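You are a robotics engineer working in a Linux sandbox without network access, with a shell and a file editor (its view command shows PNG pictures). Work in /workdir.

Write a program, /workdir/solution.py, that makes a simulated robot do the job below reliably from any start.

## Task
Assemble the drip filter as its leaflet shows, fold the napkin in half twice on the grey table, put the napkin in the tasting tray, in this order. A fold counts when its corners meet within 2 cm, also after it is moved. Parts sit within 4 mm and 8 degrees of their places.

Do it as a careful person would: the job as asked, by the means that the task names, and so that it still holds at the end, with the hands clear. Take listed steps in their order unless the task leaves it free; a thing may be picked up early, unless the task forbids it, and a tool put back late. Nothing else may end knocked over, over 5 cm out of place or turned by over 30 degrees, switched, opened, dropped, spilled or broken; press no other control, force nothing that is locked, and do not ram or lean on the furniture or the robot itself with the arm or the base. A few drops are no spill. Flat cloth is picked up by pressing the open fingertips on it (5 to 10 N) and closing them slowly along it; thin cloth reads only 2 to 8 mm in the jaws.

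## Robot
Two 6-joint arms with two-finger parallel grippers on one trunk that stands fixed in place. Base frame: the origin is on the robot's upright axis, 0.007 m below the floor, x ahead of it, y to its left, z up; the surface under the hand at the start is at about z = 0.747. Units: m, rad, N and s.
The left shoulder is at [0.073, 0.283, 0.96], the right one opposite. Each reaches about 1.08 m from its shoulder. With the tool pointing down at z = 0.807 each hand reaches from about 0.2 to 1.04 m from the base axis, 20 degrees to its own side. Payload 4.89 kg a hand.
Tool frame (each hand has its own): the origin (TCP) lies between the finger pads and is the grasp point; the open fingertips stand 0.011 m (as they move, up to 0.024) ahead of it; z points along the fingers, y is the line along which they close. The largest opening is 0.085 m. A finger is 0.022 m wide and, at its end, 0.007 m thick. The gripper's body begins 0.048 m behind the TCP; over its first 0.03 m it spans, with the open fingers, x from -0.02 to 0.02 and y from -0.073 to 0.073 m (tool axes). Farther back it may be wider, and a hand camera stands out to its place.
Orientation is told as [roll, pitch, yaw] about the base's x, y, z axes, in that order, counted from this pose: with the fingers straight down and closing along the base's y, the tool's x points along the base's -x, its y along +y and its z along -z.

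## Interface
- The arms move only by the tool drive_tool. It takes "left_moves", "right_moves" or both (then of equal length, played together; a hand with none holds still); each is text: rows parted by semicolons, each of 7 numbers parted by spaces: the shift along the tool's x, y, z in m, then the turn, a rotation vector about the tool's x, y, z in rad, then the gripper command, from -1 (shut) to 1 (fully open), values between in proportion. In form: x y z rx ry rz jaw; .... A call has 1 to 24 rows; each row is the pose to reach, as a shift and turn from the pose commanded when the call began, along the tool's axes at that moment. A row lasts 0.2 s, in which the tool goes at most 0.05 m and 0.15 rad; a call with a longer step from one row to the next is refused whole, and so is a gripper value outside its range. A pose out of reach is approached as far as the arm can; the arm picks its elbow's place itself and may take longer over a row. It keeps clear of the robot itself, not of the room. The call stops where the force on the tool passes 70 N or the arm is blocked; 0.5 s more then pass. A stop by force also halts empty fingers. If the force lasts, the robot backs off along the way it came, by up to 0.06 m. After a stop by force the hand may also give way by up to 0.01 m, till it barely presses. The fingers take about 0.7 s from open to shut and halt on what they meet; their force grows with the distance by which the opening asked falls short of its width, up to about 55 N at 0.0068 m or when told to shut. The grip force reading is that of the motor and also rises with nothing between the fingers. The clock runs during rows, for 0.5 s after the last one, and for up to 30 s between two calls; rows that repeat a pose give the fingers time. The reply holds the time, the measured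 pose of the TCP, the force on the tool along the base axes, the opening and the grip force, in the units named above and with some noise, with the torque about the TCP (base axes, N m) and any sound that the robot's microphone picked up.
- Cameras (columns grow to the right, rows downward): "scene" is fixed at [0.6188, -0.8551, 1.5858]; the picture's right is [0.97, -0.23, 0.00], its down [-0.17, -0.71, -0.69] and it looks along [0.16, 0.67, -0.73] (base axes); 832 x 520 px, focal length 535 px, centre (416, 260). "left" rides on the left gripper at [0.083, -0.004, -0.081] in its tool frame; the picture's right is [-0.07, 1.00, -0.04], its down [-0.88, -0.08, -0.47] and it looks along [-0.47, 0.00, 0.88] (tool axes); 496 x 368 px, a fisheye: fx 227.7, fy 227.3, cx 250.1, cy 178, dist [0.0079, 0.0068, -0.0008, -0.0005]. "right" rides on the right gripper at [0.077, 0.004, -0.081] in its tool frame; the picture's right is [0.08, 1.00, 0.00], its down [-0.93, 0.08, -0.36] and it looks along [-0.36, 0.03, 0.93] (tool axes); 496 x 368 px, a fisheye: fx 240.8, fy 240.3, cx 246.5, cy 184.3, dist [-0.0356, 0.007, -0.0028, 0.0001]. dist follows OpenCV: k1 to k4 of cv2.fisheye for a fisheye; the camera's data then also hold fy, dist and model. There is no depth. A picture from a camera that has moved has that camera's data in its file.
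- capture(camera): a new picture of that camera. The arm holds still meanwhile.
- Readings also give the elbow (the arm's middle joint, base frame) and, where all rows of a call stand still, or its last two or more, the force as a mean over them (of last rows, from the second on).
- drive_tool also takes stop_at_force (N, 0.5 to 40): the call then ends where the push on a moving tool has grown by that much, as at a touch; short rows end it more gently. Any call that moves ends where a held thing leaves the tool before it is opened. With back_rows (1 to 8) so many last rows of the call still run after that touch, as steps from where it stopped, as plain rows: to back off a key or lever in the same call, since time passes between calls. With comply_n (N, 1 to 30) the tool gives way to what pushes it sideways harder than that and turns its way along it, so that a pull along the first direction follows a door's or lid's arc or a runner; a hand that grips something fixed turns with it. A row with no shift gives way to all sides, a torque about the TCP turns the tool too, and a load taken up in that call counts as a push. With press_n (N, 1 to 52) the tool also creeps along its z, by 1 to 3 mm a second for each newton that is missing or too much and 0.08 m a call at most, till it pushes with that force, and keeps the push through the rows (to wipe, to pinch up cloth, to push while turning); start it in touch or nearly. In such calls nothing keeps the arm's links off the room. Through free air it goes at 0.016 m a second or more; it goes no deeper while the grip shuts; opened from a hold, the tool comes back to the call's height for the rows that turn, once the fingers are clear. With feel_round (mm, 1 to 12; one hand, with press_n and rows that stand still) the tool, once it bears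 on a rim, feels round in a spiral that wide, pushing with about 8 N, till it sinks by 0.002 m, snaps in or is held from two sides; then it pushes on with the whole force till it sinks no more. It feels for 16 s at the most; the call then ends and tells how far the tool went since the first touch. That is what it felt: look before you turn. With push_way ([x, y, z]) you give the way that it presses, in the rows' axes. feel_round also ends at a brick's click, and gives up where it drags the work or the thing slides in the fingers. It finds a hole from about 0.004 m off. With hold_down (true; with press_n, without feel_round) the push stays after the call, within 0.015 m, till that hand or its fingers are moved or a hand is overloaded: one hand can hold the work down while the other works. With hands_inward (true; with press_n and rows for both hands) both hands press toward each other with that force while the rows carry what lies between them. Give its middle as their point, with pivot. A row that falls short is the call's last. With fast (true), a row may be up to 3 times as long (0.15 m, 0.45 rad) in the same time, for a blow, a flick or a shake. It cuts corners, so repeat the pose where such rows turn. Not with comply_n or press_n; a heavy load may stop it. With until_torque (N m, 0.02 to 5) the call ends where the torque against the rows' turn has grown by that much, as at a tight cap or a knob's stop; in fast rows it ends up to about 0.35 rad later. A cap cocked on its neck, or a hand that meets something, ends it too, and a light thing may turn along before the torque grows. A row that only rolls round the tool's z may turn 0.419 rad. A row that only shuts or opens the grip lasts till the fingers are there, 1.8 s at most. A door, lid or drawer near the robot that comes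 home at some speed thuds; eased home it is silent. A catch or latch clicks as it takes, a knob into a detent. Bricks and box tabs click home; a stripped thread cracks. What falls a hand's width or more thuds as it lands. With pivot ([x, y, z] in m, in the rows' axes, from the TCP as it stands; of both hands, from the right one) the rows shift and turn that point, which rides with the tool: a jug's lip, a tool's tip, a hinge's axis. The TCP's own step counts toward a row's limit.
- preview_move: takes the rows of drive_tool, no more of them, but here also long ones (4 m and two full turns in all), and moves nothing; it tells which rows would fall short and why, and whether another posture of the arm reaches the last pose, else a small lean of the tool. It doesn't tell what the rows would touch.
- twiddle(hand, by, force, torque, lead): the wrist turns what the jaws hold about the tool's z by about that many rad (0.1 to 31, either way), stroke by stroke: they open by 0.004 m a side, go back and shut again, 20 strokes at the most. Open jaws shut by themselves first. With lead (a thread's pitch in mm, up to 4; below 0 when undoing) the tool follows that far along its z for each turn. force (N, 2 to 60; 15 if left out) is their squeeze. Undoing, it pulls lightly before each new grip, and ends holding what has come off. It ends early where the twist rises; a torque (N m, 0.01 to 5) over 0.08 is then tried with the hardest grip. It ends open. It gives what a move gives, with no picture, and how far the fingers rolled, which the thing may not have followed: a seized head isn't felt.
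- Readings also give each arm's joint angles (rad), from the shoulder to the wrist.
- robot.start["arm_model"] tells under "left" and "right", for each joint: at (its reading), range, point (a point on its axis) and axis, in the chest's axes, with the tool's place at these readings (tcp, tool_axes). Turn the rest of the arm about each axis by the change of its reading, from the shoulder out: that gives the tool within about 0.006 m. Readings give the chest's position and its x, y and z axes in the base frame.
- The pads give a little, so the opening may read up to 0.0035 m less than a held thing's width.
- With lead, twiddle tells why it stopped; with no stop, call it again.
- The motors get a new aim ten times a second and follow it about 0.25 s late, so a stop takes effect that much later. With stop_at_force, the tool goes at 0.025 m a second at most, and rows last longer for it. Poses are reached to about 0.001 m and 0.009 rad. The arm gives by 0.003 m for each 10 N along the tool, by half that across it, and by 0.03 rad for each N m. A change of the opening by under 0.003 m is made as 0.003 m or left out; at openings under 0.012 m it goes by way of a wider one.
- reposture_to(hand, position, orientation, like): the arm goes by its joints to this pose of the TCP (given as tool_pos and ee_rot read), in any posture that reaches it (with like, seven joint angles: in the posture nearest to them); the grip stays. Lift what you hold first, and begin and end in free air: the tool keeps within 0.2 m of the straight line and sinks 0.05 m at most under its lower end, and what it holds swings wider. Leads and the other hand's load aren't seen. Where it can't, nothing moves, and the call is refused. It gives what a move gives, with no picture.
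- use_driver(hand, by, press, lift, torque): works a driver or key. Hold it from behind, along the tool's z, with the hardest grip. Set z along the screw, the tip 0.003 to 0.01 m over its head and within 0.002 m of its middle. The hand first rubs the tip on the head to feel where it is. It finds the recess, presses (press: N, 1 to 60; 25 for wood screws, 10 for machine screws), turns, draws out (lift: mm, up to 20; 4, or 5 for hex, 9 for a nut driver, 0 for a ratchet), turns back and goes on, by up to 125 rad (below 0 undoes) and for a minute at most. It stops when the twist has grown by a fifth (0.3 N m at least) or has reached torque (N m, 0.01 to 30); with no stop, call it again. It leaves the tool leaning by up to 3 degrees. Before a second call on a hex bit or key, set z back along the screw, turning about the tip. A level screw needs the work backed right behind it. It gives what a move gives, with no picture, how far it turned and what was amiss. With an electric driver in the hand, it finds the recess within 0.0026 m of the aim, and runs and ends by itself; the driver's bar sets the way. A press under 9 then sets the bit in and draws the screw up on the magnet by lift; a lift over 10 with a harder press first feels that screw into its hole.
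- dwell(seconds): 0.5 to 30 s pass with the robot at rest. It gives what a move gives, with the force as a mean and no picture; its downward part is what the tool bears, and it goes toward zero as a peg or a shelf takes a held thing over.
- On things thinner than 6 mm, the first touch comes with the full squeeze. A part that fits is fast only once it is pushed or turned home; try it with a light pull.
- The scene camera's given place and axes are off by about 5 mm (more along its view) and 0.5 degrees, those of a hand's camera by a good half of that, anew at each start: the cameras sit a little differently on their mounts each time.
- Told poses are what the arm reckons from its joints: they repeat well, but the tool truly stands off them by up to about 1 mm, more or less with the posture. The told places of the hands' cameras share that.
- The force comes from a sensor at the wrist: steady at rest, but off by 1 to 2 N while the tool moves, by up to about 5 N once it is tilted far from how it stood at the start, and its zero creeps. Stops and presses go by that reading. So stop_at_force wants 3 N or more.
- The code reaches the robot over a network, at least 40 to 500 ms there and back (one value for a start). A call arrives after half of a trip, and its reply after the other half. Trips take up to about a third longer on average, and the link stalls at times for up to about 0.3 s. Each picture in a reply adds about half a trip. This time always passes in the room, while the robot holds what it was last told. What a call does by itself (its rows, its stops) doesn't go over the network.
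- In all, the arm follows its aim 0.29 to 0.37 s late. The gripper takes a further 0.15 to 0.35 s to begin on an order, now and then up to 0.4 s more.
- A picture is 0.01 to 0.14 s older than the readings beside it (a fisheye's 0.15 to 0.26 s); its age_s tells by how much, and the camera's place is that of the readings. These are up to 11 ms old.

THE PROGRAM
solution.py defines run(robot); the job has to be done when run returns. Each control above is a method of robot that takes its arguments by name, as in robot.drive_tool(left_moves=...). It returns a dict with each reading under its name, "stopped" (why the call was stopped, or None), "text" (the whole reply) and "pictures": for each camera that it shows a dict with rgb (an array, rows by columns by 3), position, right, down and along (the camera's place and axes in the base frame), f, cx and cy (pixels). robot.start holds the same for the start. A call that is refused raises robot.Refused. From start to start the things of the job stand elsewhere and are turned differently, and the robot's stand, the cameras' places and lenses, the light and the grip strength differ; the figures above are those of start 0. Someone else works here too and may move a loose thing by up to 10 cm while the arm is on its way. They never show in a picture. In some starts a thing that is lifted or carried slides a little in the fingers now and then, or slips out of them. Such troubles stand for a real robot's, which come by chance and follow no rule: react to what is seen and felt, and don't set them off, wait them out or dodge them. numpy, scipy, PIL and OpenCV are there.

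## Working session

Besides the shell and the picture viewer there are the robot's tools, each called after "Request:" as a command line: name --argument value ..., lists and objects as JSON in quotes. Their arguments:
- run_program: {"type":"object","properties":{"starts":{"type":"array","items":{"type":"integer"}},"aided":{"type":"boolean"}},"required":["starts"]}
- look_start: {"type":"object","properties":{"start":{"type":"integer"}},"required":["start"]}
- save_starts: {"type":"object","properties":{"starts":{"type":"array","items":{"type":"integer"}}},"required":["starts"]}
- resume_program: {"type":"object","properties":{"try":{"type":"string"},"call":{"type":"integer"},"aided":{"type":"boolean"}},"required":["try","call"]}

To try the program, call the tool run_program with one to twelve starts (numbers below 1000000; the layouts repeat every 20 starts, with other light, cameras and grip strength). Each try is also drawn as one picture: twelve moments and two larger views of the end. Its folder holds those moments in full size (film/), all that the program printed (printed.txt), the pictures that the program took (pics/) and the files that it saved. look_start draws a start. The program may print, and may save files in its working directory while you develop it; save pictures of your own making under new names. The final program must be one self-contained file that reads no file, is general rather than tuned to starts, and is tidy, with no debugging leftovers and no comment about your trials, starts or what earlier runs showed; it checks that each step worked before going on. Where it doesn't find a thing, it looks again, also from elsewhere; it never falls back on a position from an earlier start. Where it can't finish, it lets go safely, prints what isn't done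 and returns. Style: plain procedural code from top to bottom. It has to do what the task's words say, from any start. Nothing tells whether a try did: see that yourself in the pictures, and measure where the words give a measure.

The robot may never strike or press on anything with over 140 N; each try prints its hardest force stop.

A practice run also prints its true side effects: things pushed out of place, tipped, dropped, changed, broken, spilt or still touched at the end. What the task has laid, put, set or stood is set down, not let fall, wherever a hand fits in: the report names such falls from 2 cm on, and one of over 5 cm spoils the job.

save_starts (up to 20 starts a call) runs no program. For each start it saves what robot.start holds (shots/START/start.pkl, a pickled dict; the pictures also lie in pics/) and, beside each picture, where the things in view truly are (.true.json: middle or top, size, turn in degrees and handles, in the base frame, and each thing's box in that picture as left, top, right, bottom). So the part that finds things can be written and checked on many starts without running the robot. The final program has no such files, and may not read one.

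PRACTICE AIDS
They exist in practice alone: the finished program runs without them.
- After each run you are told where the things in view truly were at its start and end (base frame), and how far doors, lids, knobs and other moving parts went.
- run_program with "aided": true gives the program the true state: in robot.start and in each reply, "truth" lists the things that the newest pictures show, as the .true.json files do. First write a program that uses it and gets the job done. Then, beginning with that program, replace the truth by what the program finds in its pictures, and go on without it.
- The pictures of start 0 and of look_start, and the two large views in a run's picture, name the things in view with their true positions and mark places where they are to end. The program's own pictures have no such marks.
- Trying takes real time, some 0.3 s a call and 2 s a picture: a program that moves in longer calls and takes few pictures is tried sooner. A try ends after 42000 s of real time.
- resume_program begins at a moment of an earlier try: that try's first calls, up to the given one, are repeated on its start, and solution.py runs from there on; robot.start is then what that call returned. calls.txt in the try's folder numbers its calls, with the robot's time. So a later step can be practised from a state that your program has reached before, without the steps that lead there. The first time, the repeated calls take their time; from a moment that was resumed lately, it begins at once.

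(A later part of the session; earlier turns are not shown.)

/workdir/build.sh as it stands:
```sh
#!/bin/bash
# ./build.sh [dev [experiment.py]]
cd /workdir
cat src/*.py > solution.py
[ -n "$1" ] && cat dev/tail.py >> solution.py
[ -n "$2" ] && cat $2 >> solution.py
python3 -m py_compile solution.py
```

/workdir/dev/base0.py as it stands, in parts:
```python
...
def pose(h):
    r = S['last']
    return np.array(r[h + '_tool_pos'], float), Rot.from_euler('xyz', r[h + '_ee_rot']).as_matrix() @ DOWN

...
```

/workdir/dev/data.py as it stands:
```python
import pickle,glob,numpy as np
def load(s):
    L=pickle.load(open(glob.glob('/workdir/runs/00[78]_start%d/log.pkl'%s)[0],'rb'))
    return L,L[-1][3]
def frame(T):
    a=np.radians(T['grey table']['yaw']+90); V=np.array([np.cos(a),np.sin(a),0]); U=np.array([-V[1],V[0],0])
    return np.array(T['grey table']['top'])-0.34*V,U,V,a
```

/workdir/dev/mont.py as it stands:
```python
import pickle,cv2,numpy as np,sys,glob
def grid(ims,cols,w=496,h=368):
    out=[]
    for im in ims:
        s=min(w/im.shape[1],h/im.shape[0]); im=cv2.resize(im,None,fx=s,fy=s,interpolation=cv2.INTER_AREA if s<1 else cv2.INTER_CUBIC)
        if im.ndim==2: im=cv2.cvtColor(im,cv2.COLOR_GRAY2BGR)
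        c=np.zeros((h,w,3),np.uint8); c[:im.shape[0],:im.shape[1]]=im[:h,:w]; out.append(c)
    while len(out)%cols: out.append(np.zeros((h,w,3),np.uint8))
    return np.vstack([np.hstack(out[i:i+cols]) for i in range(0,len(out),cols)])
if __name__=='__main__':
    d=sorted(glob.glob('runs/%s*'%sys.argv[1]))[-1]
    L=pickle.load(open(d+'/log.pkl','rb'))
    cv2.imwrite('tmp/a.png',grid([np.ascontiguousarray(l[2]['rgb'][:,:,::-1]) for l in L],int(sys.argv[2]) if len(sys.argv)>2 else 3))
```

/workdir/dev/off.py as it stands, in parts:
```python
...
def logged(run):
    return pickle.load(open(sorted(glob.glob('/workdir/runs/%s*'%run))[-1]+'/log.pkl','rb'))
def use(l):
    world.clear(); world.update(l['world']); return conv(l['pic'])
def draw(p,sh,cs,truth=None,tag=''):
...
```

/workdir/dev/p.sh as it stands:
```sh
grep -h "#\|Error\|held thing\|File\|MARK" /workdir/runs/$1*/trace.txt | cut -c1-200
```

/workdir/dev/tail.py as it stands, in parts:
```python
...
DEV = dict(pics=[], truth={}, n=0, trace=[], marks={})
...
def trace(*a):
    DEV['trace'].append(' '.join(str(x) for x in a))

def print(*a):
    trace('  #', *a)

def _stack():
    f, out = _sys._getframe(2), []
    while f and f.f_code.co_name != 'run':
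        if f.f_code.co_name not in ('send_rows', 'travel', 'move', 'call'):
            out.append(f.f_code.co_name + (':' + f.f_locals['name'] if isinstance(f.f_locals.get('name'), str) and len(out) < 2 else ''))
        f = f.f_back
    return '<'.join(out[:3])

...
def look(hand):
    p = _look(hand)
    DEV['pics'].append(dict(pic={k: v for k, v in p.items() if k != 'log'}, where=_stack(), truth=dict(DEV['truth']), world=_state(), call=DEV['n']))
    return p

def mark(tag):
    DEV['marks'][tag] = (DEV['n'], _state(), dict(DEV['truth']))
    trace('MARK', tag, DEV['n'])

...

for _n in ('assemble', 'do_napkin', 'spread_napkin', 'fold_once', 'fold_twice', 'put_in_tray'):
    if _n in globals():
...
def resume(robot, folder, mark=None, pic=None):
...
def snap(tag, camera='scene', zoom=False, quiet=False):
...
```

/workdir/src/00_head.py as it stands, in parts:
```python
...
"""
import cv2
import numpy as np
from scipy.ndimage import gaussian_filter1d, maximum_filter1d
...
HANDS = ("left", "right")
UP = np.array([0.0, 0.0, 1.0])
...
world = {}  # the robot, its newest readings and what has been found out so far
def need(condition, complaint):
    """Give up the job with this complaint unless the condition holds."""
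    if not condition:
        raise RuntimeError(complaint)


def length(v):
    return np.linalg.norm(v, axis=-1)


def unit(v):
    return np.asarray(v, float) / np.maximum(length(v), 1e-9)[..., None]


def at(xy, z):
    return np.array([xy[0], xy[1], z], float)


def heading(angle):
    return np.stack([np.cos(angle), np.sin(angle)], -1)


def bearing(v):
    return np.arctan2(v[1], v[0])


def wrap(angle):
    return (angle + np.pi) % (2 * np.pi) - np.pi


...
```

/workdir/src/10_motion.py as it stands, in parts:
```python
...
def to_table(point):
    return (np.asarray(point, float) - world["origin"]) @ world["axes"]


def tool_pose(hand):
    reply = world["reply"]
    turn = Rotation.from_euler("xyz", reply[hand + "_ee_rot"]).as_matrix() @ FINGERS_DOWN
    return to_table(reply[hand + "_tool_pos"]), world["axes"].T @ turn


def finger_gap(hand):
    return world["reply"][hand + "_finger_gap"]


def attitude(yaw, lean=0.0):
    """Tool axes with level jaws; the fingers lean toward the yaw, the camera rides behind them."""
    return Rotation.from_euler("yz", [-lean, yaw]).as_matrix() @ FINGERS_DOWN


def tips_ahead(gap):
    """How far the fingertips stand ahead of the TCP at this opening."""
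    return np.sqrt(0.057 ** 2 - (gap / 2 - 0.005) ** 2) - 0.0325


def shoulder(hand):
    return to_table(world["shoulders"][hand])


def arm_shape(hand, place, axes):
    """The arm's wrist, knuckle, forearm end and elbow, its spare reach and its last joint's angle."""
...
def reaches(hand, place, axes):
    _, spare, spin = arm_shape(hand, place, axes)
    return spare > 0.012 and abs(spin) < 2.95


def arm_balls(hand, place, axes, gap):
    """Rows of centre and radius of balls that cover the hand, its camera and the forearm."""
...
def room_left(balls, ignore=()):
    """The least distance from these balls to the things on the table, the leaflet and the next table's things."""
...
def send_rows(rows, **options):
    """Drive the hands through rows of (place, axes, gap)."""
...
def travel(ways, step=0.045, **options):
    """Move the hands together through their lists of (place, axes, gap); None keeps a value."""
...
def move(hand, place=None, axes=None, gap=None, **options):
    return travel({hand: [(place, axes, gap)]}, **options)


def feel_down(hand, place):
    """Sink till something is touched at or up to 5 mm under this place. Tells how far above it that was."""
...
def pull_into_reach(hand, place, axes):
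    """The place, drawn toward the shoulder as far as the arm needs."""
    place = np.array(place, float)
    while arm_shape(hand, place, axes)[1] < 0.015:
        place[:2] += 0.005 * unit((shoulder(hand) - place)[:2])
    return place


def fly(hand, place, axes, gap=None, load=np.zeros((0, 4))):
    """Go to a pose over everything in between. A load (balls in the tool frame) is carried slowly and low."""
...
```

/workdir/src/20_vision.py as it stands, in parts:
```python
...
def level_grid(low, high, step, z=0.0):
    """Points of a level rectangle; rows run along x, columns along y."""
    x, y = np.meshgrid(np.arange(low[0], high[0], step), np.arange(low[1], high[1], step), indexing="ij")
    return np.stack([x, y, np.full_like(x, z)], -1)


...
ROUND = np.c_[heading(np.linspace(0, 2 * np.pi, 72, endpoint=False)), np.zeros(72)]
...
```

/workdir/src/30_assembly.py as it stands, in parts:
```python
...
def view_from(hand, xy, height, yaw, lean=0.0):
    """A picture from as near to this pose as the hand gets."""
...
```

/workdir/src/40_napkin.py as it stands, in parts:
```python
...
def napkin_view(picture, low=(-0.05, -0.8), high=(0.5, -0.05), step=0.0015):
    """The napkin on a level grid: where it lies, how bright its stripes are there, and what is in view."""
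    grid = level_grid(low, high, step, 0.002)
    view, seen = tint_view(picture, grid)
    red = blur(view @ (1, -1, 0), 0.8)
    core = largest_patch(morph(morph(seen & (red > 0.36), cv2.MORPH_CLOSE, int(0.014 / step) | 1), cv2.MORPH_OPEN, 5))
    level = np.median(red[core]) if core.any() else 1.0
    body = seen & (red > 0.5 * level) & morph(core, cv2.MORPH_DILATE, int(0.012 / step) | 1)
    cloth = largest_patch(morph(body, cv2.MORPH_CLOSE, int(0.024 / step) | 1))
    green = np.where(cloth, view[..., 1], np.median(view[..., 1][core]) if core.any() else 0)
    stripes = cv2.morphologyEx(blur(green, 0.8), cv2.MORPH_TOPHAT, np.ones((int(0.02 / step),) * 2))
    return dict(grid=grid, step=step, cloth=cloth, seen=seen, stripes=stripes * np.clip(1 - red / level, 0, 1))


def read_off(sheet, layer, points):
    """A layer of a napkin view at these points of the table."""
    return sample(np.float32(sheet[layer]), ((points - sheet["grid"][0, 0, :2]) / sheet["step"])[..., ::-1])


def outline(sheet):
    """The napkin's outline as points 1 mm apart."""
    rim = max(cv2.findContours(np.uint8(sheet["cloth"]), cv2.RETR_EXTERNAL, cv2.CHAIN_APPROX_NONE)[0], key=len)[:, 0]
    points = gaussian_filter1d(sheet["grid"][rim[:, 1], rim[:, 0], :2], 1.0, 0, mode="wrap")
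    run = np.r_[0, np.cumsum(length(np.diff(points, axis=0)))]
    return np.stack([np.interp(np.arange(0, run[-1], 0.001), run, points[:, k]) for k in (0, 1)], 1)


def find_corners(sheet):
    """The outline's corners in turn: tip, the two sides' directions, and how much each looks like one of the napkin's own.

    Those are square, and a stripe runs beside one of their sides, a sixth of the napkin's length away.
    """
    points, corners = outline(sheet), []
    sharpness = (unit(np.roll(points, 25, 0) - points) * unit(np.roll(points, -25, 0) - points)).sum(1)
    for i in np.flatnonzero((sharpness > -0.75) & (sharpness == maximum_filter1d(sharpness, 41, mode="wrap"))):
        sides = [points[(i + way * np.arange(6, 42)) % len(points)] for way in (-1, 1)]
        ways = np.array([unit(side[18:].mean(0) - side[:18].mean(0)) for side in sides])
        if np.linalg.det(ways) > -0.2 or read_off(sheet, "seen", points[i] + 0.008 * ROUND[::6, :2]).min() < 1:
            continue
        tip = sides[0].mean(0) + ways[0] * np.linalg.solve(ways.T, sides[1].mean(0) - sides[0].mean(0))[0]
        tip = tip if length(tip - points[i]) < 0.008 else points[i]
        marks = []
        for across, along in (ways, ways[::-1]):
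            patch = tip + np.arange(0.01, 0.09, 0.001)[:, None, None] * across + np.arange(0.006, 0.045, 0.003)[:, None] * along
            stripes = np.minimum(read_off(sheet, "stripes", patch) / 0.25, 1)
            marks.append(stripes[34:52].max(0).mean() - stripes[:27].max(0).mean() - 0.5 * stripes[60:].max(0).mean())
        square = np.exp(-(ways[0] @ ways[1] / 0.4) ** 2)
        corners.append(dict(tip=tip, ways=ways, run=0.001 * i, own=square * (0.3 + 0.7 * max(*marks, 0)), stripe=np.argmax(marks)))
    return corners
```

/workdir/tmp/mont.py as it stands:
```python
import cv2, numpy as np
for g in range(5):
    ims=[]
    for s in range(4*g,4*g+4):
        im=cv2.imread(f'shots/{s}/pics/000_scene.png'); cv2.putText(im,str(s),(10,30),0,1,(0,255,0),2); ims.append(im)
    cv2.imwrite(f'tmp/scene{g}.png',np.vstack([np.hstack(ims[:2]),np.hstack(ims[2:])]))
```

View /workdir/tmp/a.png

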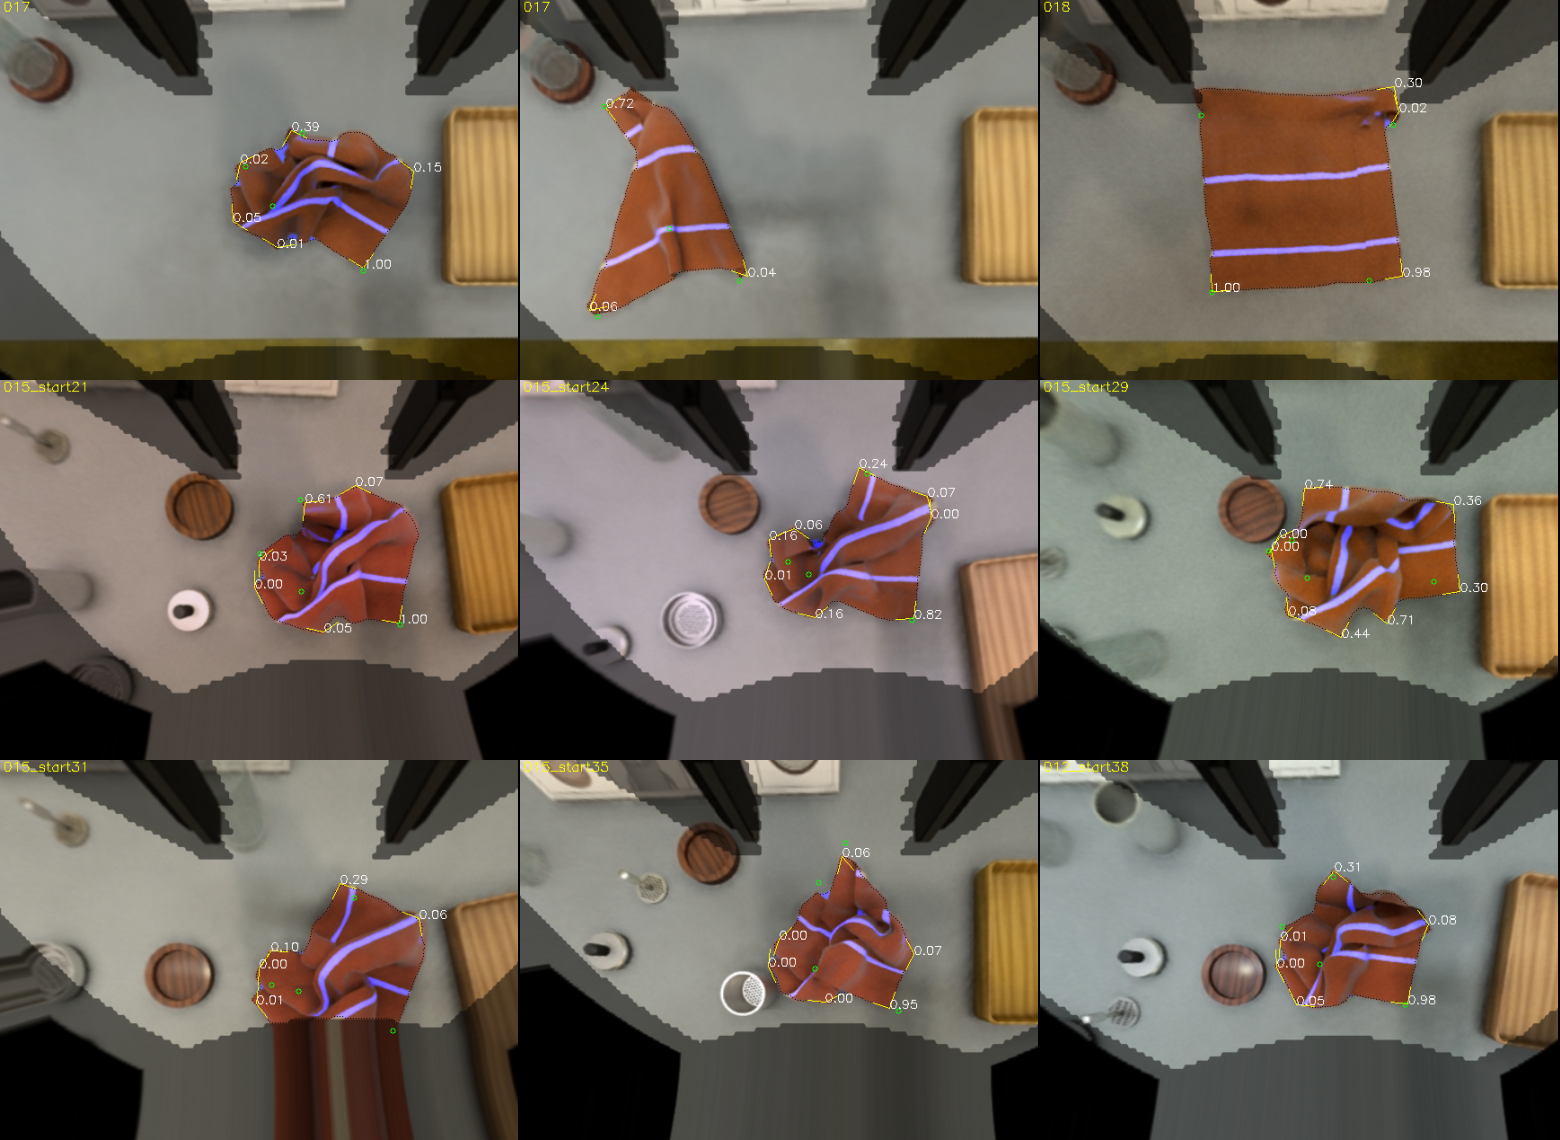

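```bash
cd /workdir && cat > src/45_fold.py <<'E'
# ---------------------------------------------------------------- handling the napkin

PINCH = 0.032


def fingertips(hand):
    place, axes = tool_pose(hand)
    return place + axes[:, 2] * tips_ahead(finger_gap(hand))


def tips_at(point, axes, gap=0.0):
    """The TCP's place with the lowest edge of the fingertips at this point."""
    return point - axes[:, 2] * tips_ahead(gap) + UP * (0.011 * abs(axes[2, 0]) + (gap / 2 + 0.007) * abs(axes[2, 1]))


def has_cloth(hand):
    return world["jaws"][hand] == 0 and finger_gap(hand) > 0.0006


def see_napkin():
    """A view of the whole napkin from above."""
    for view in (((0.25, -0.46), 0.32, 0.0), ((0.15, -0.5), 0.32, 1.5), ((0.2, -0.3), 0.32, 1.5)):
        sheet = napkin_view(view_from("right", *view))
        if sheet["cloth"].sum() > 4000:
            return sheet
    need(False, "the napkin isn't to be seen")


def pinch_place(sheet, tip, axes, gap):
    """The place nearest to a corner's tip where both open fingertips bear on cloth."""
    places = level_grid(tip - 0.07, tip + 0.07, 0.0015)[..., :2].reshape(-1, 2)
    across = unit(axes[:2, 1])
    soles = np.array([side * (gap / 2 + 0.008) * across + end * 0.011 * across[::-1] * (1, -1) for side in (1, -1) for end in (1, -1)])
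    points = places[:, None] + soles
    off_cloth = (1 - read_off(sheet, "cloth", points)) * read_off(sheet, "seen", points) + (points[..., 0] < 0.003)
    return places[np.argmin(length(places - tip) + (off_cloth > 0.5).sum(1))]


def plan_pinch(hand, sheet, corner, toward, avoid=None):
    """The cost of the best way to pinch up a corner with the jaws across this direction, the axes and the arm's balls."""
    yaw = bearing(max(corner["ways"], key=lambda way: way @ toward)) if corner["own"] > 0.5 else bearing(toward)
    tries = [(abs(lean) + 0.5 * abs(turn), turn, lean) for turn in np.arange(-1.6, 1.7, 0.2) for lean in np.arange(-0.8, 0.9, 0.1)]
    for cost, turn, lean in sorted(tries):
        axes = attitude(yaw + turn, lean)
        if reaches(hand, tips_at(at(corner["tip"], 0.06), axes), axes):
            xy = pinch_place(sheet, corner["tip"], axes, PINCH)
            balls = arm_balls(hand, tips_at(at(xy, 0.003), axes), axes, PINCH)
            apart = 1 if avoid is None else np.min(length(balls[:, None, :3] - avoid[:, :3]) - balls[:, 3:] - avoid[:, 3])
            if reaches(hand, tips_at(at(xy, 0.03), axes), axes) and room_left(balls) > 0.004 and apart > 0.015:
                return cost, axes, balls
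    return np.inf, None, None


def plan_pair(sheet, pair):
    """The cost of the better way to share two corners between the hands, and each hand's corner and axes."""
    options = []
    for left, right in (pair, pair[::-1]):
        line = right["tip"] - left["tip"]
        turn = abs(wrap(bearing(line) + np.pi / 2))
        if turn < 2.0:
            left_cost, left_axes, balls = plan_pinch("left", sheet, left, line)
            right_cost, right_axes, _ = plan_pinch("right", sheet, right, -line, balls)
            options.append((left_cost + right_cost + 0.2 * turn, dict(right=(right, right_axes), left=(left, left_axes))))
    return min(options, key=first)


def pinch(hand, xy, axes):
    """Pinch up the cloth there; if it stays down, try wider and harder. Tells whether it is held."""
    for gap, force in ((PINCH, 7), (PINCH + 0.006, 10)):
        move(hand, tips_at(at(xy, 0.03), axes, gap), axes, gap)
        move(hand, tips_at(at(xy, 0.012), axes, gap))
        feel_down(hand, tips_at(at(xy, 0.001), axes, gap))
        place, now = tool_pose(hand)
        send_rows({hand: [(place, now, g) for g in np.linspace(gap, 0, 8)]}, press_n=force, push_way=list(-now[2]))
        print(hand, "pinch", xy, "%.1f" % (1000 * finger_gap(hand)))
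        if has_cloth(hand):
            return True
        move(hand, place + 0.02 * UP)
    return False


def pinch_corners(sheet, plan):
    """Pinch each hand's corner after a closer look. Tells the ways from the tips to the grips, or None."""
    insets = {}
    for hand, (corner, axes) in plan.items():
        xy = pinch_place(sheet, corner["tip"], axes, PINCH)
        fly(hand, pull_into_reach(hand, tips_at(at(xy, 0.09), axes), axes), axes, PINCH)
        close = napkin_view(look(hand), xy - 0.13, xy + 0.13, 0.001)
        tips = [c["tip"] for c in find_corners(close) if length(c["tip"] - corner["tip"]) < 0.02]
        if tips:
            xy = pinch_place(close, tips[0], axes, PINCH)
            print("closer", 1000 * (tips[0] - corner["tip"]))
        elif read_off(close, "cloth", xy[None]) < read_off(close, "seen", xy[None]):
            return None
        if not pinch(hand, xy, axes):
            return None
        insets[hand] = xy - (tips + [corner["tip"]])[0]
    return insets


def cloth_pose(hand, point, yaw, lean=0.0):
    """The pose with the shut fingertips at this point, tilted outward as far as the arm's reach asks."""
    hinge = at(heading(bearing(point - shoulder(hand)) - np.pi / 2), 0)
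    for tilt in np.arange(0, 0.85, 0.04):
        axes = Rotation.from_rotvec(tilt * hinge).as_matrix() @ attitude(yaw, lean)
        if arm_shape(hand, tips_at(point, axes), axes)[1] > 0.015:
            break
    return pull_into_reach(hand, tips_at(point, axes), axes), axes, None


def edge_poses(twists, middle, width, turn=0.0):
    """Poses of the hands that hold an edge of this width, turned by so much from along the table's front."""
    poses = {}
    for hand, twist in twists.items():
        yaw = turn + (-np.pi / 2 if hand == "left" else np.pi / 2)
        lean = np.clip((0.22 - width) / 0.3, 0, 0.4) * (len(twists) - 1)
        poses[hand] = cloth_pose(hand, middle - at(heading(yaw), 0) * width / 2, yaw + twist, lean)
    return poses


def carry_edge(twists, stages, **options):
    """Take the held edge through stages of (middle, width, turn). Tells whether all hands still hold it."""
    poses = [edge_poses(twists, np.array(middle), *rest) for middle, *rest in stages]
    travel({hand: [pose[hand] for pose in poses] for hand in twists}, **options)
    return all(has_cloth(hand) for hand in twists)


def drop_cloth(hands):
    """Lower what these hands hold to the table, open them and rise."""
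    travel({hand: [(tool_pose(hand)[0] - UP * max(fingertips(hand)[2] - 0.015, 0) * has_cloth(hand), None, None)] for hand in hands})
    travel({hand: [(None, None, 0.015), (None, None, 0.03)] for hand in hands})
    travel({hand: [(pull_into_reach(hand, tool_pose(hand)[0] + 0.09 * UP, tool_pose(hand)[1]), None, None)] for hand in hands}, step=0.02)


def lane():
    """The middle of the strip beside the tray in which the napkin is laid out."""
    middle, yaw, size = world["tray"]
    return middle[1] + size / 2 * (np.cos(yaw) + abs(np.sin(yaw))) + 0.2


def lift_edge(plan):
    """Lift the held corners, bring them over the table's front and draw them taut. Tells the hands' twists and the width."""
    tips = np.array([fingertips(hand) for hand in HANDS if hand in plan])
    middle, width = tips.mean(0), length(tips[0] - tips[-1])
    turn = wrap(bearing(tips[-1] - tips[0]) + np.pi / 2) if width else 0.0
    twists = {hand: np.clip(wrap(bearing(axes[:, 1]) - turn - np.pi * (hand == "right")), -1.2, 1.2) for hand, (_, axes) in plan.items()}
    goal = np.array([0.03, lane() + 0.05 * (not width), 0.33])
    carry_edge(twists, [(at(middle, 0.06), width, turn)] + [(at(middle, 0.2) * (1 - s) + s * goal, width, turn * (1 - s)) for s in np.linspace(0.1, 1, 4)], step=0.035)
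    if width and all(map(has_cloth, HANDS)):
        carry_edge(twists, [(goal, width - 0.012)])
        carry_edge(twists, [(goal, 0.4)], stop_at_force=3, step=0.012)
        print("stretch %.3f -> %.3f" % (width, length(fingertips("left") - fingertips("right"))))
        width = length(fingertips("left") - fingertips("right")) - 0.01
    return twists, width


def drape(twists, width, hanging):
    """Draw the hanging cloth over the table's front edge, which smooths it, till its lower end lies on the top."""
    y = lane() + 0.05 * (not width) + max(width - 0.32, 0) / 2
    far = next((x for x in np.arange(min(hanging, 0.36), 0.15, -0.01) if all(
        pose[1][2, 2] < -0.85 and room_left(arm_balls(hand, *pose[:2], 0.03)) > 0.01
        for z in (0.03, 0.15) for hand, pose in edge_poses(twists, np.array([x, y, z]), width).items())), 0.15)
    end = np.array([far, y, min(0.03 + (hanging - far) / 0.45, 0.25)])
    print("drape", end)
    held = carry_edge(twists, [((-0.05, y, 0.33), width), ((-0.05, y, 0.12), width), ((0.04, y, 0.05), width)])
    return held and carry_edge(twists, [((far - 0.04, y, 0.03), width), (end, width)], step=0.028)


def worth(corner):
    """How likely a corner of the outline is at or near one of the napkin's own: sharp ones often are."""
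    return max(corner["own"], min(corner["ways"][0] @ corner["ways"][1] + 0.1, 0.5))


def choose_corners(sheet, two):
    """The corners to take next: two that seem to end one edge if there are such, else the most likely one."""
    corners, round_trip = [c for c in find_corners(sheet) if c["tip"][0] > 0], 0.001 * len(outline(sheet))
    pairs = []
    for a, b in combinations(corners, 2) if two else ():
        chord, arc = length(a["tip"] - b["tip"]), min(b["run"] - a["run"], round_trip - b["run"] + a["run"])
        merit = worth(a) + worth(b) + 4 * min(chord, 0.66 - chord) - 5 * max(arc - 0.36, 0) - (a["tip"][0] + b["tip"][0]) / 2
        if chord > 0.15 and merit > 1.0:
            pairs.append((merit, (a, b)))
    options = []
    for merit, pair in sorted(pairs, key=first)[-4:]:
        cost, plan = plan_pair(sheet, pair)
        options.append((2 + merit - 0.2 * cost, plan))
    for corner, hand in product(sorted(corners, key=worth)[-3:], HANDS):
        cost, axes, _ = plan_pinch(hand, sheet, corner, np.array([0.5, -1 if hand == "left" else 1]))
        options.append((worth(corner) - 0.2 * cost, {hand: (corner, axes)}))
    need(options and max(options, key=first)[0] > -np.inf, "no corner of the napkin is in reach")
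    return max(options, key=first)[1]


def fold_back(twists, width, insets):
    """Lay the held corners back onto those at the draped cloth's near end. Tells whether these were fit for it."""
    middle = (fingertips("left") + fingertips("right")) / 2
    carry_edge(twists, [((0.2, middle[1], 0.12), width)], step=0.025)
    ends = []
    for hand in HANDS:
        near = np.array([0.05, fingertips(hand)[1]])
        corners = find_corners(napkin_view(look(hand), near - 0.13, near + 0.13, 0.001))
        ends += [c["tip"] for c in corners if c["own"] > 0.6 and length(c["tip"] - near) < 0.06][:1]
    print("ends", ends, width)
    if len(ends) < 2 or abs(length(ends[0] - ends[1]) - width - 0.024) > 0.02:
        return False
    turn = wrap(bearing(ends[1] - ends[0]) + np.pi / 2)
    middle = np.mean(ends, 0) + 0.018 * heading(turn)
    return carry_edge(twists, [(at(middle + 0.03 * heading(turn), 0.05), width, turn), (at(middle, 0.02), width, turn),
                               (at(middle, 0.006), width, turn)], step=0.015)


def fold_once():
    """Open the napkin out by its corners, time and again, till an edge hangs straight; then fold it in half."""
    area = 0
    for _ in range(6):
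        sheet = see_napkin()
        plan = choose_corners(sheet, abs(sheet["cloth"].sum() - area) > 0.02 * area)
        area = sheet["cloth"].sum()
        print("area %.3f" % (area * sheet["step"] ** 2), [(h, c["tip"], round(c["own"], 2)) for h, (c, _) in plan.items()])
        insets = pinch_corners(sheet, plan)
        folded = False
        if insets:
            twists, width = lift_edge(plan)
            draped = drape(twists, width, np.hypot(0.32, max(0.3 - width, 0)))
            if draped and width > 0.26 and min(corner["own"] for corner, _ in plan.values()) > 0.6:
                folded = fold_back(twists, width, insets)
        drop_cloth([hand for hand in plan if world["jaws"][hand] < 0.05])
        if folded:
            return see_napkin()


E
python3 - <<'E'
s=open('src/00_head.py').read()
s=s.replace('import cv2\n','from itertools import combinations, product\n\nimport cv2\n')
open('src/00_head.py','w').write(s)
s=open('src/40_napkin.py').read()
s=s.replace('''    points, corners = outline(sheet), []
''','''    if sheet["cloth"].sum() < 500:
        return []
    points, corners = outline(sheet), []
''')
open('src/40_napkin.py','w').write(s)
s=open('dev/tail.py').read()
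s=s.replace("for _n in ('assemble', 'do_napkin', 'spread_napkin', 'fold_once', 'fold_twice', 'put_in_tray'):","for _n in ('assemble', 'see_napkin', 'fold_back', 'fold_once', 'fold_twice', 'put_in_tray'):")
open('dev/tail.py','w').write(s)
E
cat > dev/e8.py <<'E'

def experiment(robot):
    resume(robot, '015_start21', mark='end')
    del world['things']['napkin']
    fold_once()
    snap('end')
E
cat > dev/nv.py <<'E'
# python3 dev/nv.py RUN cols [filter] -> plan views of napkin pictures
exec(open('/workdir/dev/off.py').read())
ims=[]
for d in sorted(glob.glob('/workdir/runs/%s*'%sys.argv[1])):
  for i,l in enumerate(logged(d.split('/')[-1])):
    if any(f in l['where'] or f==str(i) for f in (sys.argv[3:] or ['see_napkin'])):
        p=use(l)
        if 'view_from' in l['where']: sh=napkin_view(p,(-0.05,-0.76),(0.46,-0.2))
        else: c=to_table(p['tcp'])[:2]; sh=napkin_view(p,c-(.2,.15),c+(.1,.15),.001)
        ims.append(draw(p,sh,find_corners(sh),l['truth'],'%s p%d c%d'%(d.split('start')[-1],i,l['call'])))
n=int(sys.argv[2]); w=min(430,1800//n)
cv2.imwrite('/workdir/tmp/a.png',montage(ims,n,w,int(w*.91)))
E
sed -i "s/where=_stack()/where=_stack(5)/; s/def _stack():/def _stack(n=3):/; s/return '<'.join(out\[:3\])/return '<'.join(out[:n])/" dev/tail.py
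./build.sh dev dev/e8.py
```

```text
(no output)
```

Request:
resume_program --try "015_start21" --call 185 --aided true

```text
start 21: the program ran to its end; ended at 762 s after 148 calls; force stops 0; side effects: none; picture: runs/021_start21/film.png
truly, at the start (base frame, m): coaster middle [0.883, -0.217, 0.745], turned 8.0 degrees; tasting glass middle [0.803, 0.074, 0.78], turned 91.0 degrees; filter plate middle [0.649, -0.033, 0.747], turned 79.0 degrees; filter cup middle [0.793, -0.008, 0.765], turned 93.0 degrees; filter press middle [1.009, -0.011, 0.759], turned 173.0 degrees; filter lid middle [0.739, -0.179, 0.753], turned 1.0 degrees; napkin middle [0.768, -0.386, 0.752], its own corners [[0.743, -0.342, 0.738], [0.806, -0.292, 0.746], [0.874, -0.362, 0.738], [0.673, -0.476, 0.738]], 33% lying open; grey table top [0.897, -0.352, 0.738], turned -99.0 degrees; tasting tray top [0.75, -0.667, 0.742], turned -92.0 degrees; tasting tray middle [0.75, -0.667, 0.751], turned -92.0 degrees; tower lid middle [0.715, 0.188, 0.752], turned -91.0 degrees
truly, at the end (base frame, m): coaster middle [0.867, 0.071, 0.745], turned -10.0 degrees; tasting glass middle [0.868, 0.071, 0.786], turned 103.0 degrees; filter plate middle [0.868, 0.071, 0.831], turned 95.0 degrees; filter cup middle [0.868, 0.07, 0.857], turned 69.0 degrees; filter lid middle [0.868, 0.069, 0.892], turned 20.0 degrees; napkin middle [0.871, -0.292, 0.745], its own corners [[0.917, -0.365, 0.738], [0.679, -0.302, 0.741], [0.798, -0.212, 0.74], [0.877, -0.308, 0.746]], 50% lying open; grey table top [0.897, -0.352, 0.738], turned -99.0 degrees; tasting tray top [0.75, -0.667, 0.742], turned -92.0 degrees; drip filter leaflet middle [1.156, -0.239, 0.877], turned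 -101.0 degrees; tasting tray middle [0.75, -0.667, 0.751], turned -92.0 degrees; water vessel middle [0.734, 0.363, 0.778], turned -95.0 degrees
```

```bash
cd /workdir; bash dev/p.sh 021; python3 dev/nv.py 021 4 see_napkin fold_back
```

```text
MARK fold_once0 186
MARK see_napkin0 186
  # area 0.036 [('right', array([ 0.1466, -0.6305]), np.float64(1.0)), ('left', array([ 0.1977, -0.421 ]), np.float64(0.0))]
  # closer [-1.7908  2.6162]
  # right pinch [ 0.1708 -0.6184] 1.5
  # left pinch [ 0.1877 -0.4415] 2.0
  # stretch 0.177 -> 0.287
  # drape [ 0.2808 -0.4883  0.1189]
MARK see_napkin1 210
  # area 0.042 [('right', array([ 0.272 , -0.6552]), np.float64(0.05)), ('left', array([ 0.1317, -0.4642]), np.float64(1.0))]
  # right pinch [ 0.292  -0.6307] 1.5
  # closer [-2.4522 -6.4122]
229 432s pinch<pinch_corners<fold_once L [ 0.1539 -0.4595  0.0278] g0.0040 F[-0.2, 0.3, 1.3] stopped in row 7 (left hand): the held thing left the tool; the commanded pose is now the measured one
  # left pinch [ 0.1582 -0.4641] 4.0
  # stretch 0.213 -> 0.278
  # drape [ 0.2816 -0.4883  0.1189]
MARK see_napkin2 237
  # area 0.081 [('right', array([ 0.3186, -0.3318]), np.float64(0.99)), ('left', array([ 0.0727, -0.3251]), np.float64(1.0))]
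  # closer [ 0.2369 -0.051 ]
  # right pinch [ 0.3029 -0.3583] 0.0
250 496s pinch<pinch_corners<fold_once R [ 0.3046 -0.3585  0.0427] g0.0000 F[-0.1, -0.1, -0.5] stopped in row 1 (right hand): the held thing left the tool; the commanded pose is now the measured one
  # right pinch [ 0.3029 -0.3583] 2.4
MARK see_napkin3 260
  # area 0.078 [('right', array([ 0.0987, -0.6315]), np.float64(0.07)), ('left', array([ 0.089 , -0.3099]), np.float64(1.0))]
  # closer [3.3985 1.2263]
  # right pinch [ 0.1206 -0.6103] 1.1
  # closer [-4.9877 -8.4252]
  # left pinch [ 0.107  -0.3328] 1.5
  # stretch 0.278 -> 0.285
  # drape [ 0.281  -0.4883  0.1189]
MARK see_napkin4 287
  # area 0.085 [('right', array([ 0.0697, -0.6602]), np.float64(0.54)), ('left', array([ 0.0631, -0.3264]), np.float64(0.99))]
  # closer [-5.5025 11.2502]
  # right pinch [ 0.0902 -0.623 ] 1.5
  # closer [-2.      0.6143]
  # left pinch [ 0.0856 -0.3388] 1.1
  # stretch 0.284 -> 0.293
  # drape [ 0.2804 -0.4883  0.1189]
MARK see_napkin5 314
  # area 0.086 [('right', array([ 0.3253, -0.6699]), np.float64(0.96))]
  # closer [-3.2006  2.1709]
  # right pinch [ 0.2971 -0.6538] 2.4
  # drape [ 0.36   -0.4383  0.2047]
  # end 333 [[369, -483, 0], [124, -457, 3], [228, -350, 2], [321, -432, 8]] 0.5 top 40
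MARK end 333
```

View /workdir/tmp/a.png

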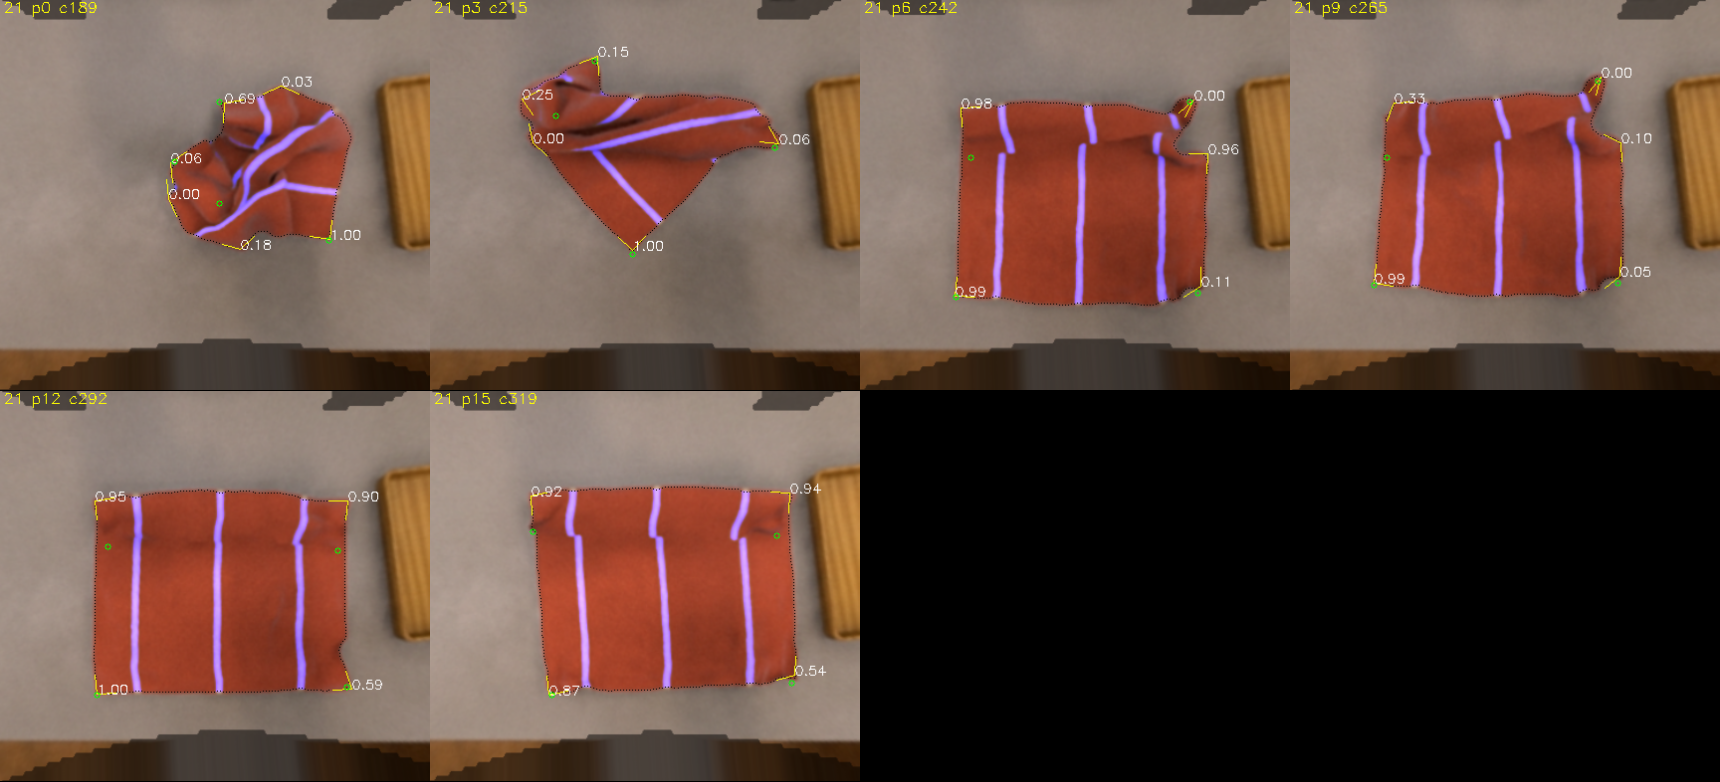

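```bash
cd /workdir && python3 dev/nv.py 021 5 5 8 10 11 13; cp tmp/a.png tmp/b.png; python3 - <<'E'
exec(open('/workdir/dev/off.py').read())
L=logged('021')
b=cv2.imread('tmp/b.png')
a=montage([np.ascontiguousarray(L[i]['pic']['rgb'][40:280,90:410,::-1]) for i in (5,8,10,11,13)],5,360,270)
cv2.imwrite('tmp/a.png',np.vstack([b,a]))
for i in (6,9,12,15): use(L[i]); print(np.round(1000*to_table(L[i]['truth']['napkin']['own_corners'])).tolist())
E
```

```text
[[76.0, -642.0, 15.0], [71.0, -325.0, 1.0], [253.0, -345.0, 1.0], [326.0, -631.0, 12.0]]
[[90.0, -628.0, 15.0], [87.0, -309.0, 1.0], [253.0, -327.0, 8.0], [353.0, -602.0, 14.0]]
[[251.0, -642.0, 8.0], [256.0, -341.0, 3.0], [62.0, -326.0, 0.0], [73.0, -653.0, 4.0]]
[[78.0, -672.0, 10.0], [62.0, -358.0, 2.0], [276.0, -334.0, 4.0], [270.0, -653.0, 2.0]]
```

View /workdir/tmp/a.png

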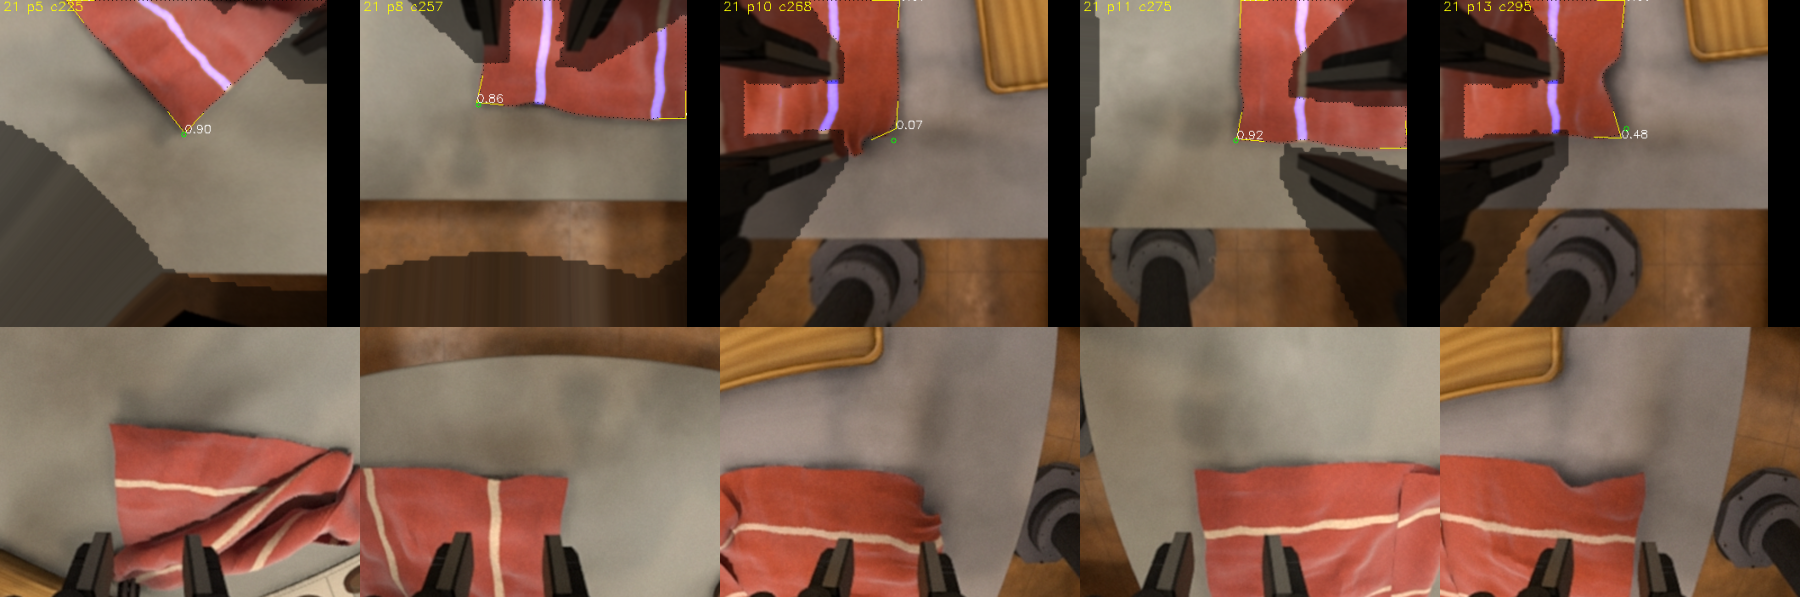

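```bash
cd /workdir && python3 - <<'E'
s=open('src/40_napkin.py').read()
s+='''def square_corner(sheet, outward, reach=0.1):
    """The right angle that best fits the outline where it sticks out farthest this way, and how well it does."""
    points = outline(sheet)
    points = points[read_off(sheet, "seen", points[:, None] + 0.004 * ROUND[::9, :2]).min(1) == 1]
    tip = points[np.argmax(points @ heading(outward))]
    points = points[length(points - tip) < reach]

    def misfit(values):
        return ((points - values[:2]) @ heading(values[2] + np.pi * np.array([0.75, -0.75])).T).min(1)

    fit = least_squares(misfit, (*tip, outward), loss="soft_l1", f_scale=0.001, x_scale=(1, 1, 20))
    return dict(tip=fit.x[:2], ways=heading(fit.x[2] + np.pi * np.array([0.75, -0.75])), own=np.mean(abs(fit.fun) < 0.005))


def side_length(sheet, ways):
    """The square napkin's side: three times the spacing of its stripes, which run along one of these ways."""
    matches = 0
    for way in ways:
        profile = np.histogram(sheet["grid"][..., :2] @ way, 2000, (-1, 1), weights=sheet["stripes"])[0]
        profile = gaussian_filter1d(profile, 3) - gaussian_filter1d(profile, 20)
        matches += np.array([profile[lag:] @ profile[:-lag] for lag in range(85, 130)])
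    return 0.003 * (85 + matches.argmax())


def open_edge(sheet):
    """The two near corners, if the napkin lies open with a straight edge toward the robot."""
    left, right = (square_corner(sheet, side * 0.75 * np.pi) for side in (1, -1))
    line = right["tip"] - left["tip"]
    straight = min(left["ways"][0] @ unit(line), -right["ways"][1] @ unit(line)) > 0.98
    print("edge %.3f side %.3f" % (length(line), side_length(sheet, left["ways"])), straight, left["own"], right["own"])
    if straight and min(left["own"], right["own"]) > 0.7 and sheet["cloth"].sum() * sheet["step"] ** 2 > 0.062:
        return left, right
    return None


'''
s=s.replace('''    return dict(grid=grid, step=step, cloth=cloth, seen=seen,''','''    seen[[0, -1]] = seen[:, [0, -1]] = False
    return dict(grid=grid, step=step, cloth=cloth, seen=seen,''')
open('src/40_napkin.py','w').write(s)
s=open('src/45_fold.py').read()
s=s.replace('''        send_rows({hand: [(place, now, g) for g in np.linspace(gap, 0, 8)]}, press_n=force, push_way=list(-now[2]))
''','''        if send_rows({hand: [(place, now, g) for g in np.linspace(gap, 0, 8)]}, press_n=force, push_way=list(-now[2])):
            move(hand, gap=0.0)
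''')
s=s.replace('''        move(hand, place + 0.02 * UP)
''','''        travel({hand: [(place + 0.02 * UP, None, 0.01), (None, None, gap)]})
''')
a=s.index('def pinch_corners'); b=s.index('def cloth_pose')
s=s[:a]+'''def pinch_corners(sheet, plan):
    """Pinch each hand's corner after a closer look, since the cloth may have shifted. Tells whether all are held."""
    for hand, (corner, axes) in plan.items():
        xy = pinch_place(sheet, corner["tip"], axes, PINCH)
        fly(hand, pull_into_reach(hand, tips_at(at(xy, 0.09), axes), axes), axes, PINCH)
        close = napkin_view(look(hand), xy - 0.13, xy + 0.13, 0.001)
        points = close["grid"][close["cloth"] & (length(close["grid"][..., :2] - corner["tip"]) < 0.05)][:, :2]
        if len(points) < 300:
            return False
        tip = points[np.argmin(points @ corner["ways"].sum(0))]
        print("closer", 1000 * (tip - corner["tip"]))
        if length(tip - corner["tip"]) > 0.045 or not pinch(hand, pinch_place(close, tip, axes, PINCH), axes):
            return False
    return True


'''+s[b:]
a=s.index('def fold_back')
s=s[:a]+'''def fold_back(twists, width):
    """Lay the held corners back onto those at the draped cloth's near end. Tells whether these were fit for it."""
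    carry_edge(twists, [((0.22, lane(), 0.12), width)], step=0.025)
    ends = [square_corner(napkin_view(look(hand), (-0.02, -0.75), (0.2, -0.2), 0.001), side * 0.75 * np.pi, 0.07)
            for hand, side in zip(HANDS, (1, -1))]
    line = ends[1]["tip"] - ends[0]["tip"]
    print("ends", [(e["tip"], round(e["own"], 2)) for e in ends], width)
    if min(end["own"] for end in ends) < 0.6 or abs(length(line) - width - 0.035) > 0.025:
        return False
    turn = wrap(bearing(line) + np.pi / 2)
    middle = ends[0]["tip"] + line / 2 + 0.024 * heading(turn)
    return carry_edge(twists, [(at(middle + 0.03 * heading(turn), 0.05), width, turn), (at(middle, 0.02), width, turn),
                               (at(middle, 0.008), width, turn)], step=0.015)


def fold_once():
    """Open the napkin out by its corners, time and again, till an edge hangs straight; then fold it in half."""
    for _ in range(6):
        sheet = see_napkin()
        edge = open_edge(sheet)
        whole = edge and length(edge[0]["tip"] - edge[1]["tip"]) > side_length(sheet, edge[0]["ways"]) - 0.02
        plan = plan_pair(sheet, edge)[1] if whole else choose_corners(sheet, not edge)
        print("area %.3f" % (sheet["cloth"].sum() * sheet["step"] ** 2), [(h, c["tip"], round(c["own"], 2)) for h, (c, _) in plan.items()])
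        folded = False
        if pinch_corners(sheet, plan):
            twists, width = lift_edge(plan)
            folded = drape(twists, width, np.hypot(0.31, max(0.28 - width, 0))) and whole and fold_back(twists, width)
        drop_cloth([hand for hand in plan if world["jaws"][hand] < 0.05])
        if folded:
            return see_napkin()


'''
open('src/45_fold.py','w').write(s)
s=open('dev/tail.py').read()
s=s.replace("'see_napkin', 'fold_back',","'see_napkin', 'fold_back', 'drop_cloth',")
s=s.replace("    trace('MARK', tag, DEV['n'])","    trace('MARK', tag, DEV['n'], np.round(corners() * 1000).astype(int).tolist() if 'napkin' in DEV['truth'] and DEV['truth']['napkin']['call'] > 0 else '')")
open('dev/tail.py','w').write(s)
E
cat > dev/e8.py <<'E'

def experiment(robot):
    resume(robot, '021_start21', mark='see_napkin5')
    fold_once()
    snap('end')
E
./build.sh dev dev/e8.py; sed -n 310,316p runs/021_start21/calls.txt | cut -c1-100; grep -n "^31[2-6] " runs/021_start21/trace.txt | cut -c1-100
```

```text
310 690.2 s drive_tool
311 693.3 s drive_tool
312 694.7 s drive_tool
313 696.4 s drive_tool
314 698.1 s drive_tool
315 702.5 s drive_tool
316 706.0 s drive_tool
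163:312 695s drop_cloth<fold_once<wrapped L [ 0.2705 -0.3404  0.0367] g0.0009 F[1.1, 0.0, 0.7] R [ 0
164:313 696s drop_cloth<fold_once<wrapped L [ 0.2702 -0.3403  0.0366] g0.0304 F[1.1, -0.2, 0.5] R [ 
165:314 698s drop_cloth<fold_once<wrapped L [ 0.2705 -0.3401  0.1268] g0.0304 F[0.4, 0.3, 0.3] R [ 0
167:315 702s fly<park<view_from L [-0.0244  0.0372  0.1271] g0.0645 F[0.9, -0.2, 0.3] 
168:316 706s fly<park<view_from L [-0.2129  0.286   0.3209] g0.0845 F[0.5, 0.2, -0.9] 
```

Request:
resume_program --try "021_start21" --call 314 --aided true

```text
start 21: the program ran to its end; ended at 813 s after 38 calls; force stops 0; side effects: none; picture: runs/022_start21/film.png
truly, at the start (base frame, m): coaster middle [0.883, -0.217, 0.745], turned 8.0 degrees; tasting glass middle [0.803, 0.074, 0.78], turned 91.0 degrees; filter plate middle [0.649, -0.033, 0.747], turned 79.0 degrees; filter cup middle [0.793, -0.008, 0.765], turned 93.0 degrees; filter press middle [1.009, -0.011, 0.759], turned 173.0 degrees; filter lid middle [0.739, -0.179, 0.753], turned 1.0 degrees; napkin middle [0.768, -0.386, 0.752], its own corners [[0.743, -0.342, 0.738], [0.806, -0.292, 0.746], [0.874, -0.362, 0.738], [0.673, -0.476, 0.738]], 33% lying open; grey table top [0.897, -0.352, 0.738], turned -99.0 degrees; tasting tray top [0.75, -0.667, 0.742], turned -92.0 degrees; tasting tray middle [0.75, -0.667, 0.751], turned -92.0 degrees; tower lid middle [0.715, 0.188, 0.752], turned -91.0 degrees
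truly, at the end (base frame, m): coaster middle [0.867, 0.071, 0.745], turned -10.0 degrees; tasting glass middle [0.868, 0.071, 0.786], turned 103.0 degrees; filter plate middle [0.868, 0.071, 0.831], turned 95.0 degrees; filter cup middle [0.868, 0.07, 0.857], turned 69.0 degrees; filter lid middle [0.868, 0.069, 0.892], turned 20.0 degrees; napkin middle [0.659, -0.338, 0.743], its own corners [[0.56, -0.483, 0.739], [0.648, -0.176, 0.74], [0.608, -0.166, 0.739], [0.567, -0.491, 0.738]], 46% lying open; grey table top [0.897, -0.352, 0.738], turned -99.0 degrees; tasting tray top [0.75, -0.667, 0.742], turned -92.0 degrees; water vessel middle [0.734, 0.363, 0.778], turned -95.0 degrees; drip filter leaflet middle [1.156, -0.239, 0.877], turned -101.0 degrees
```

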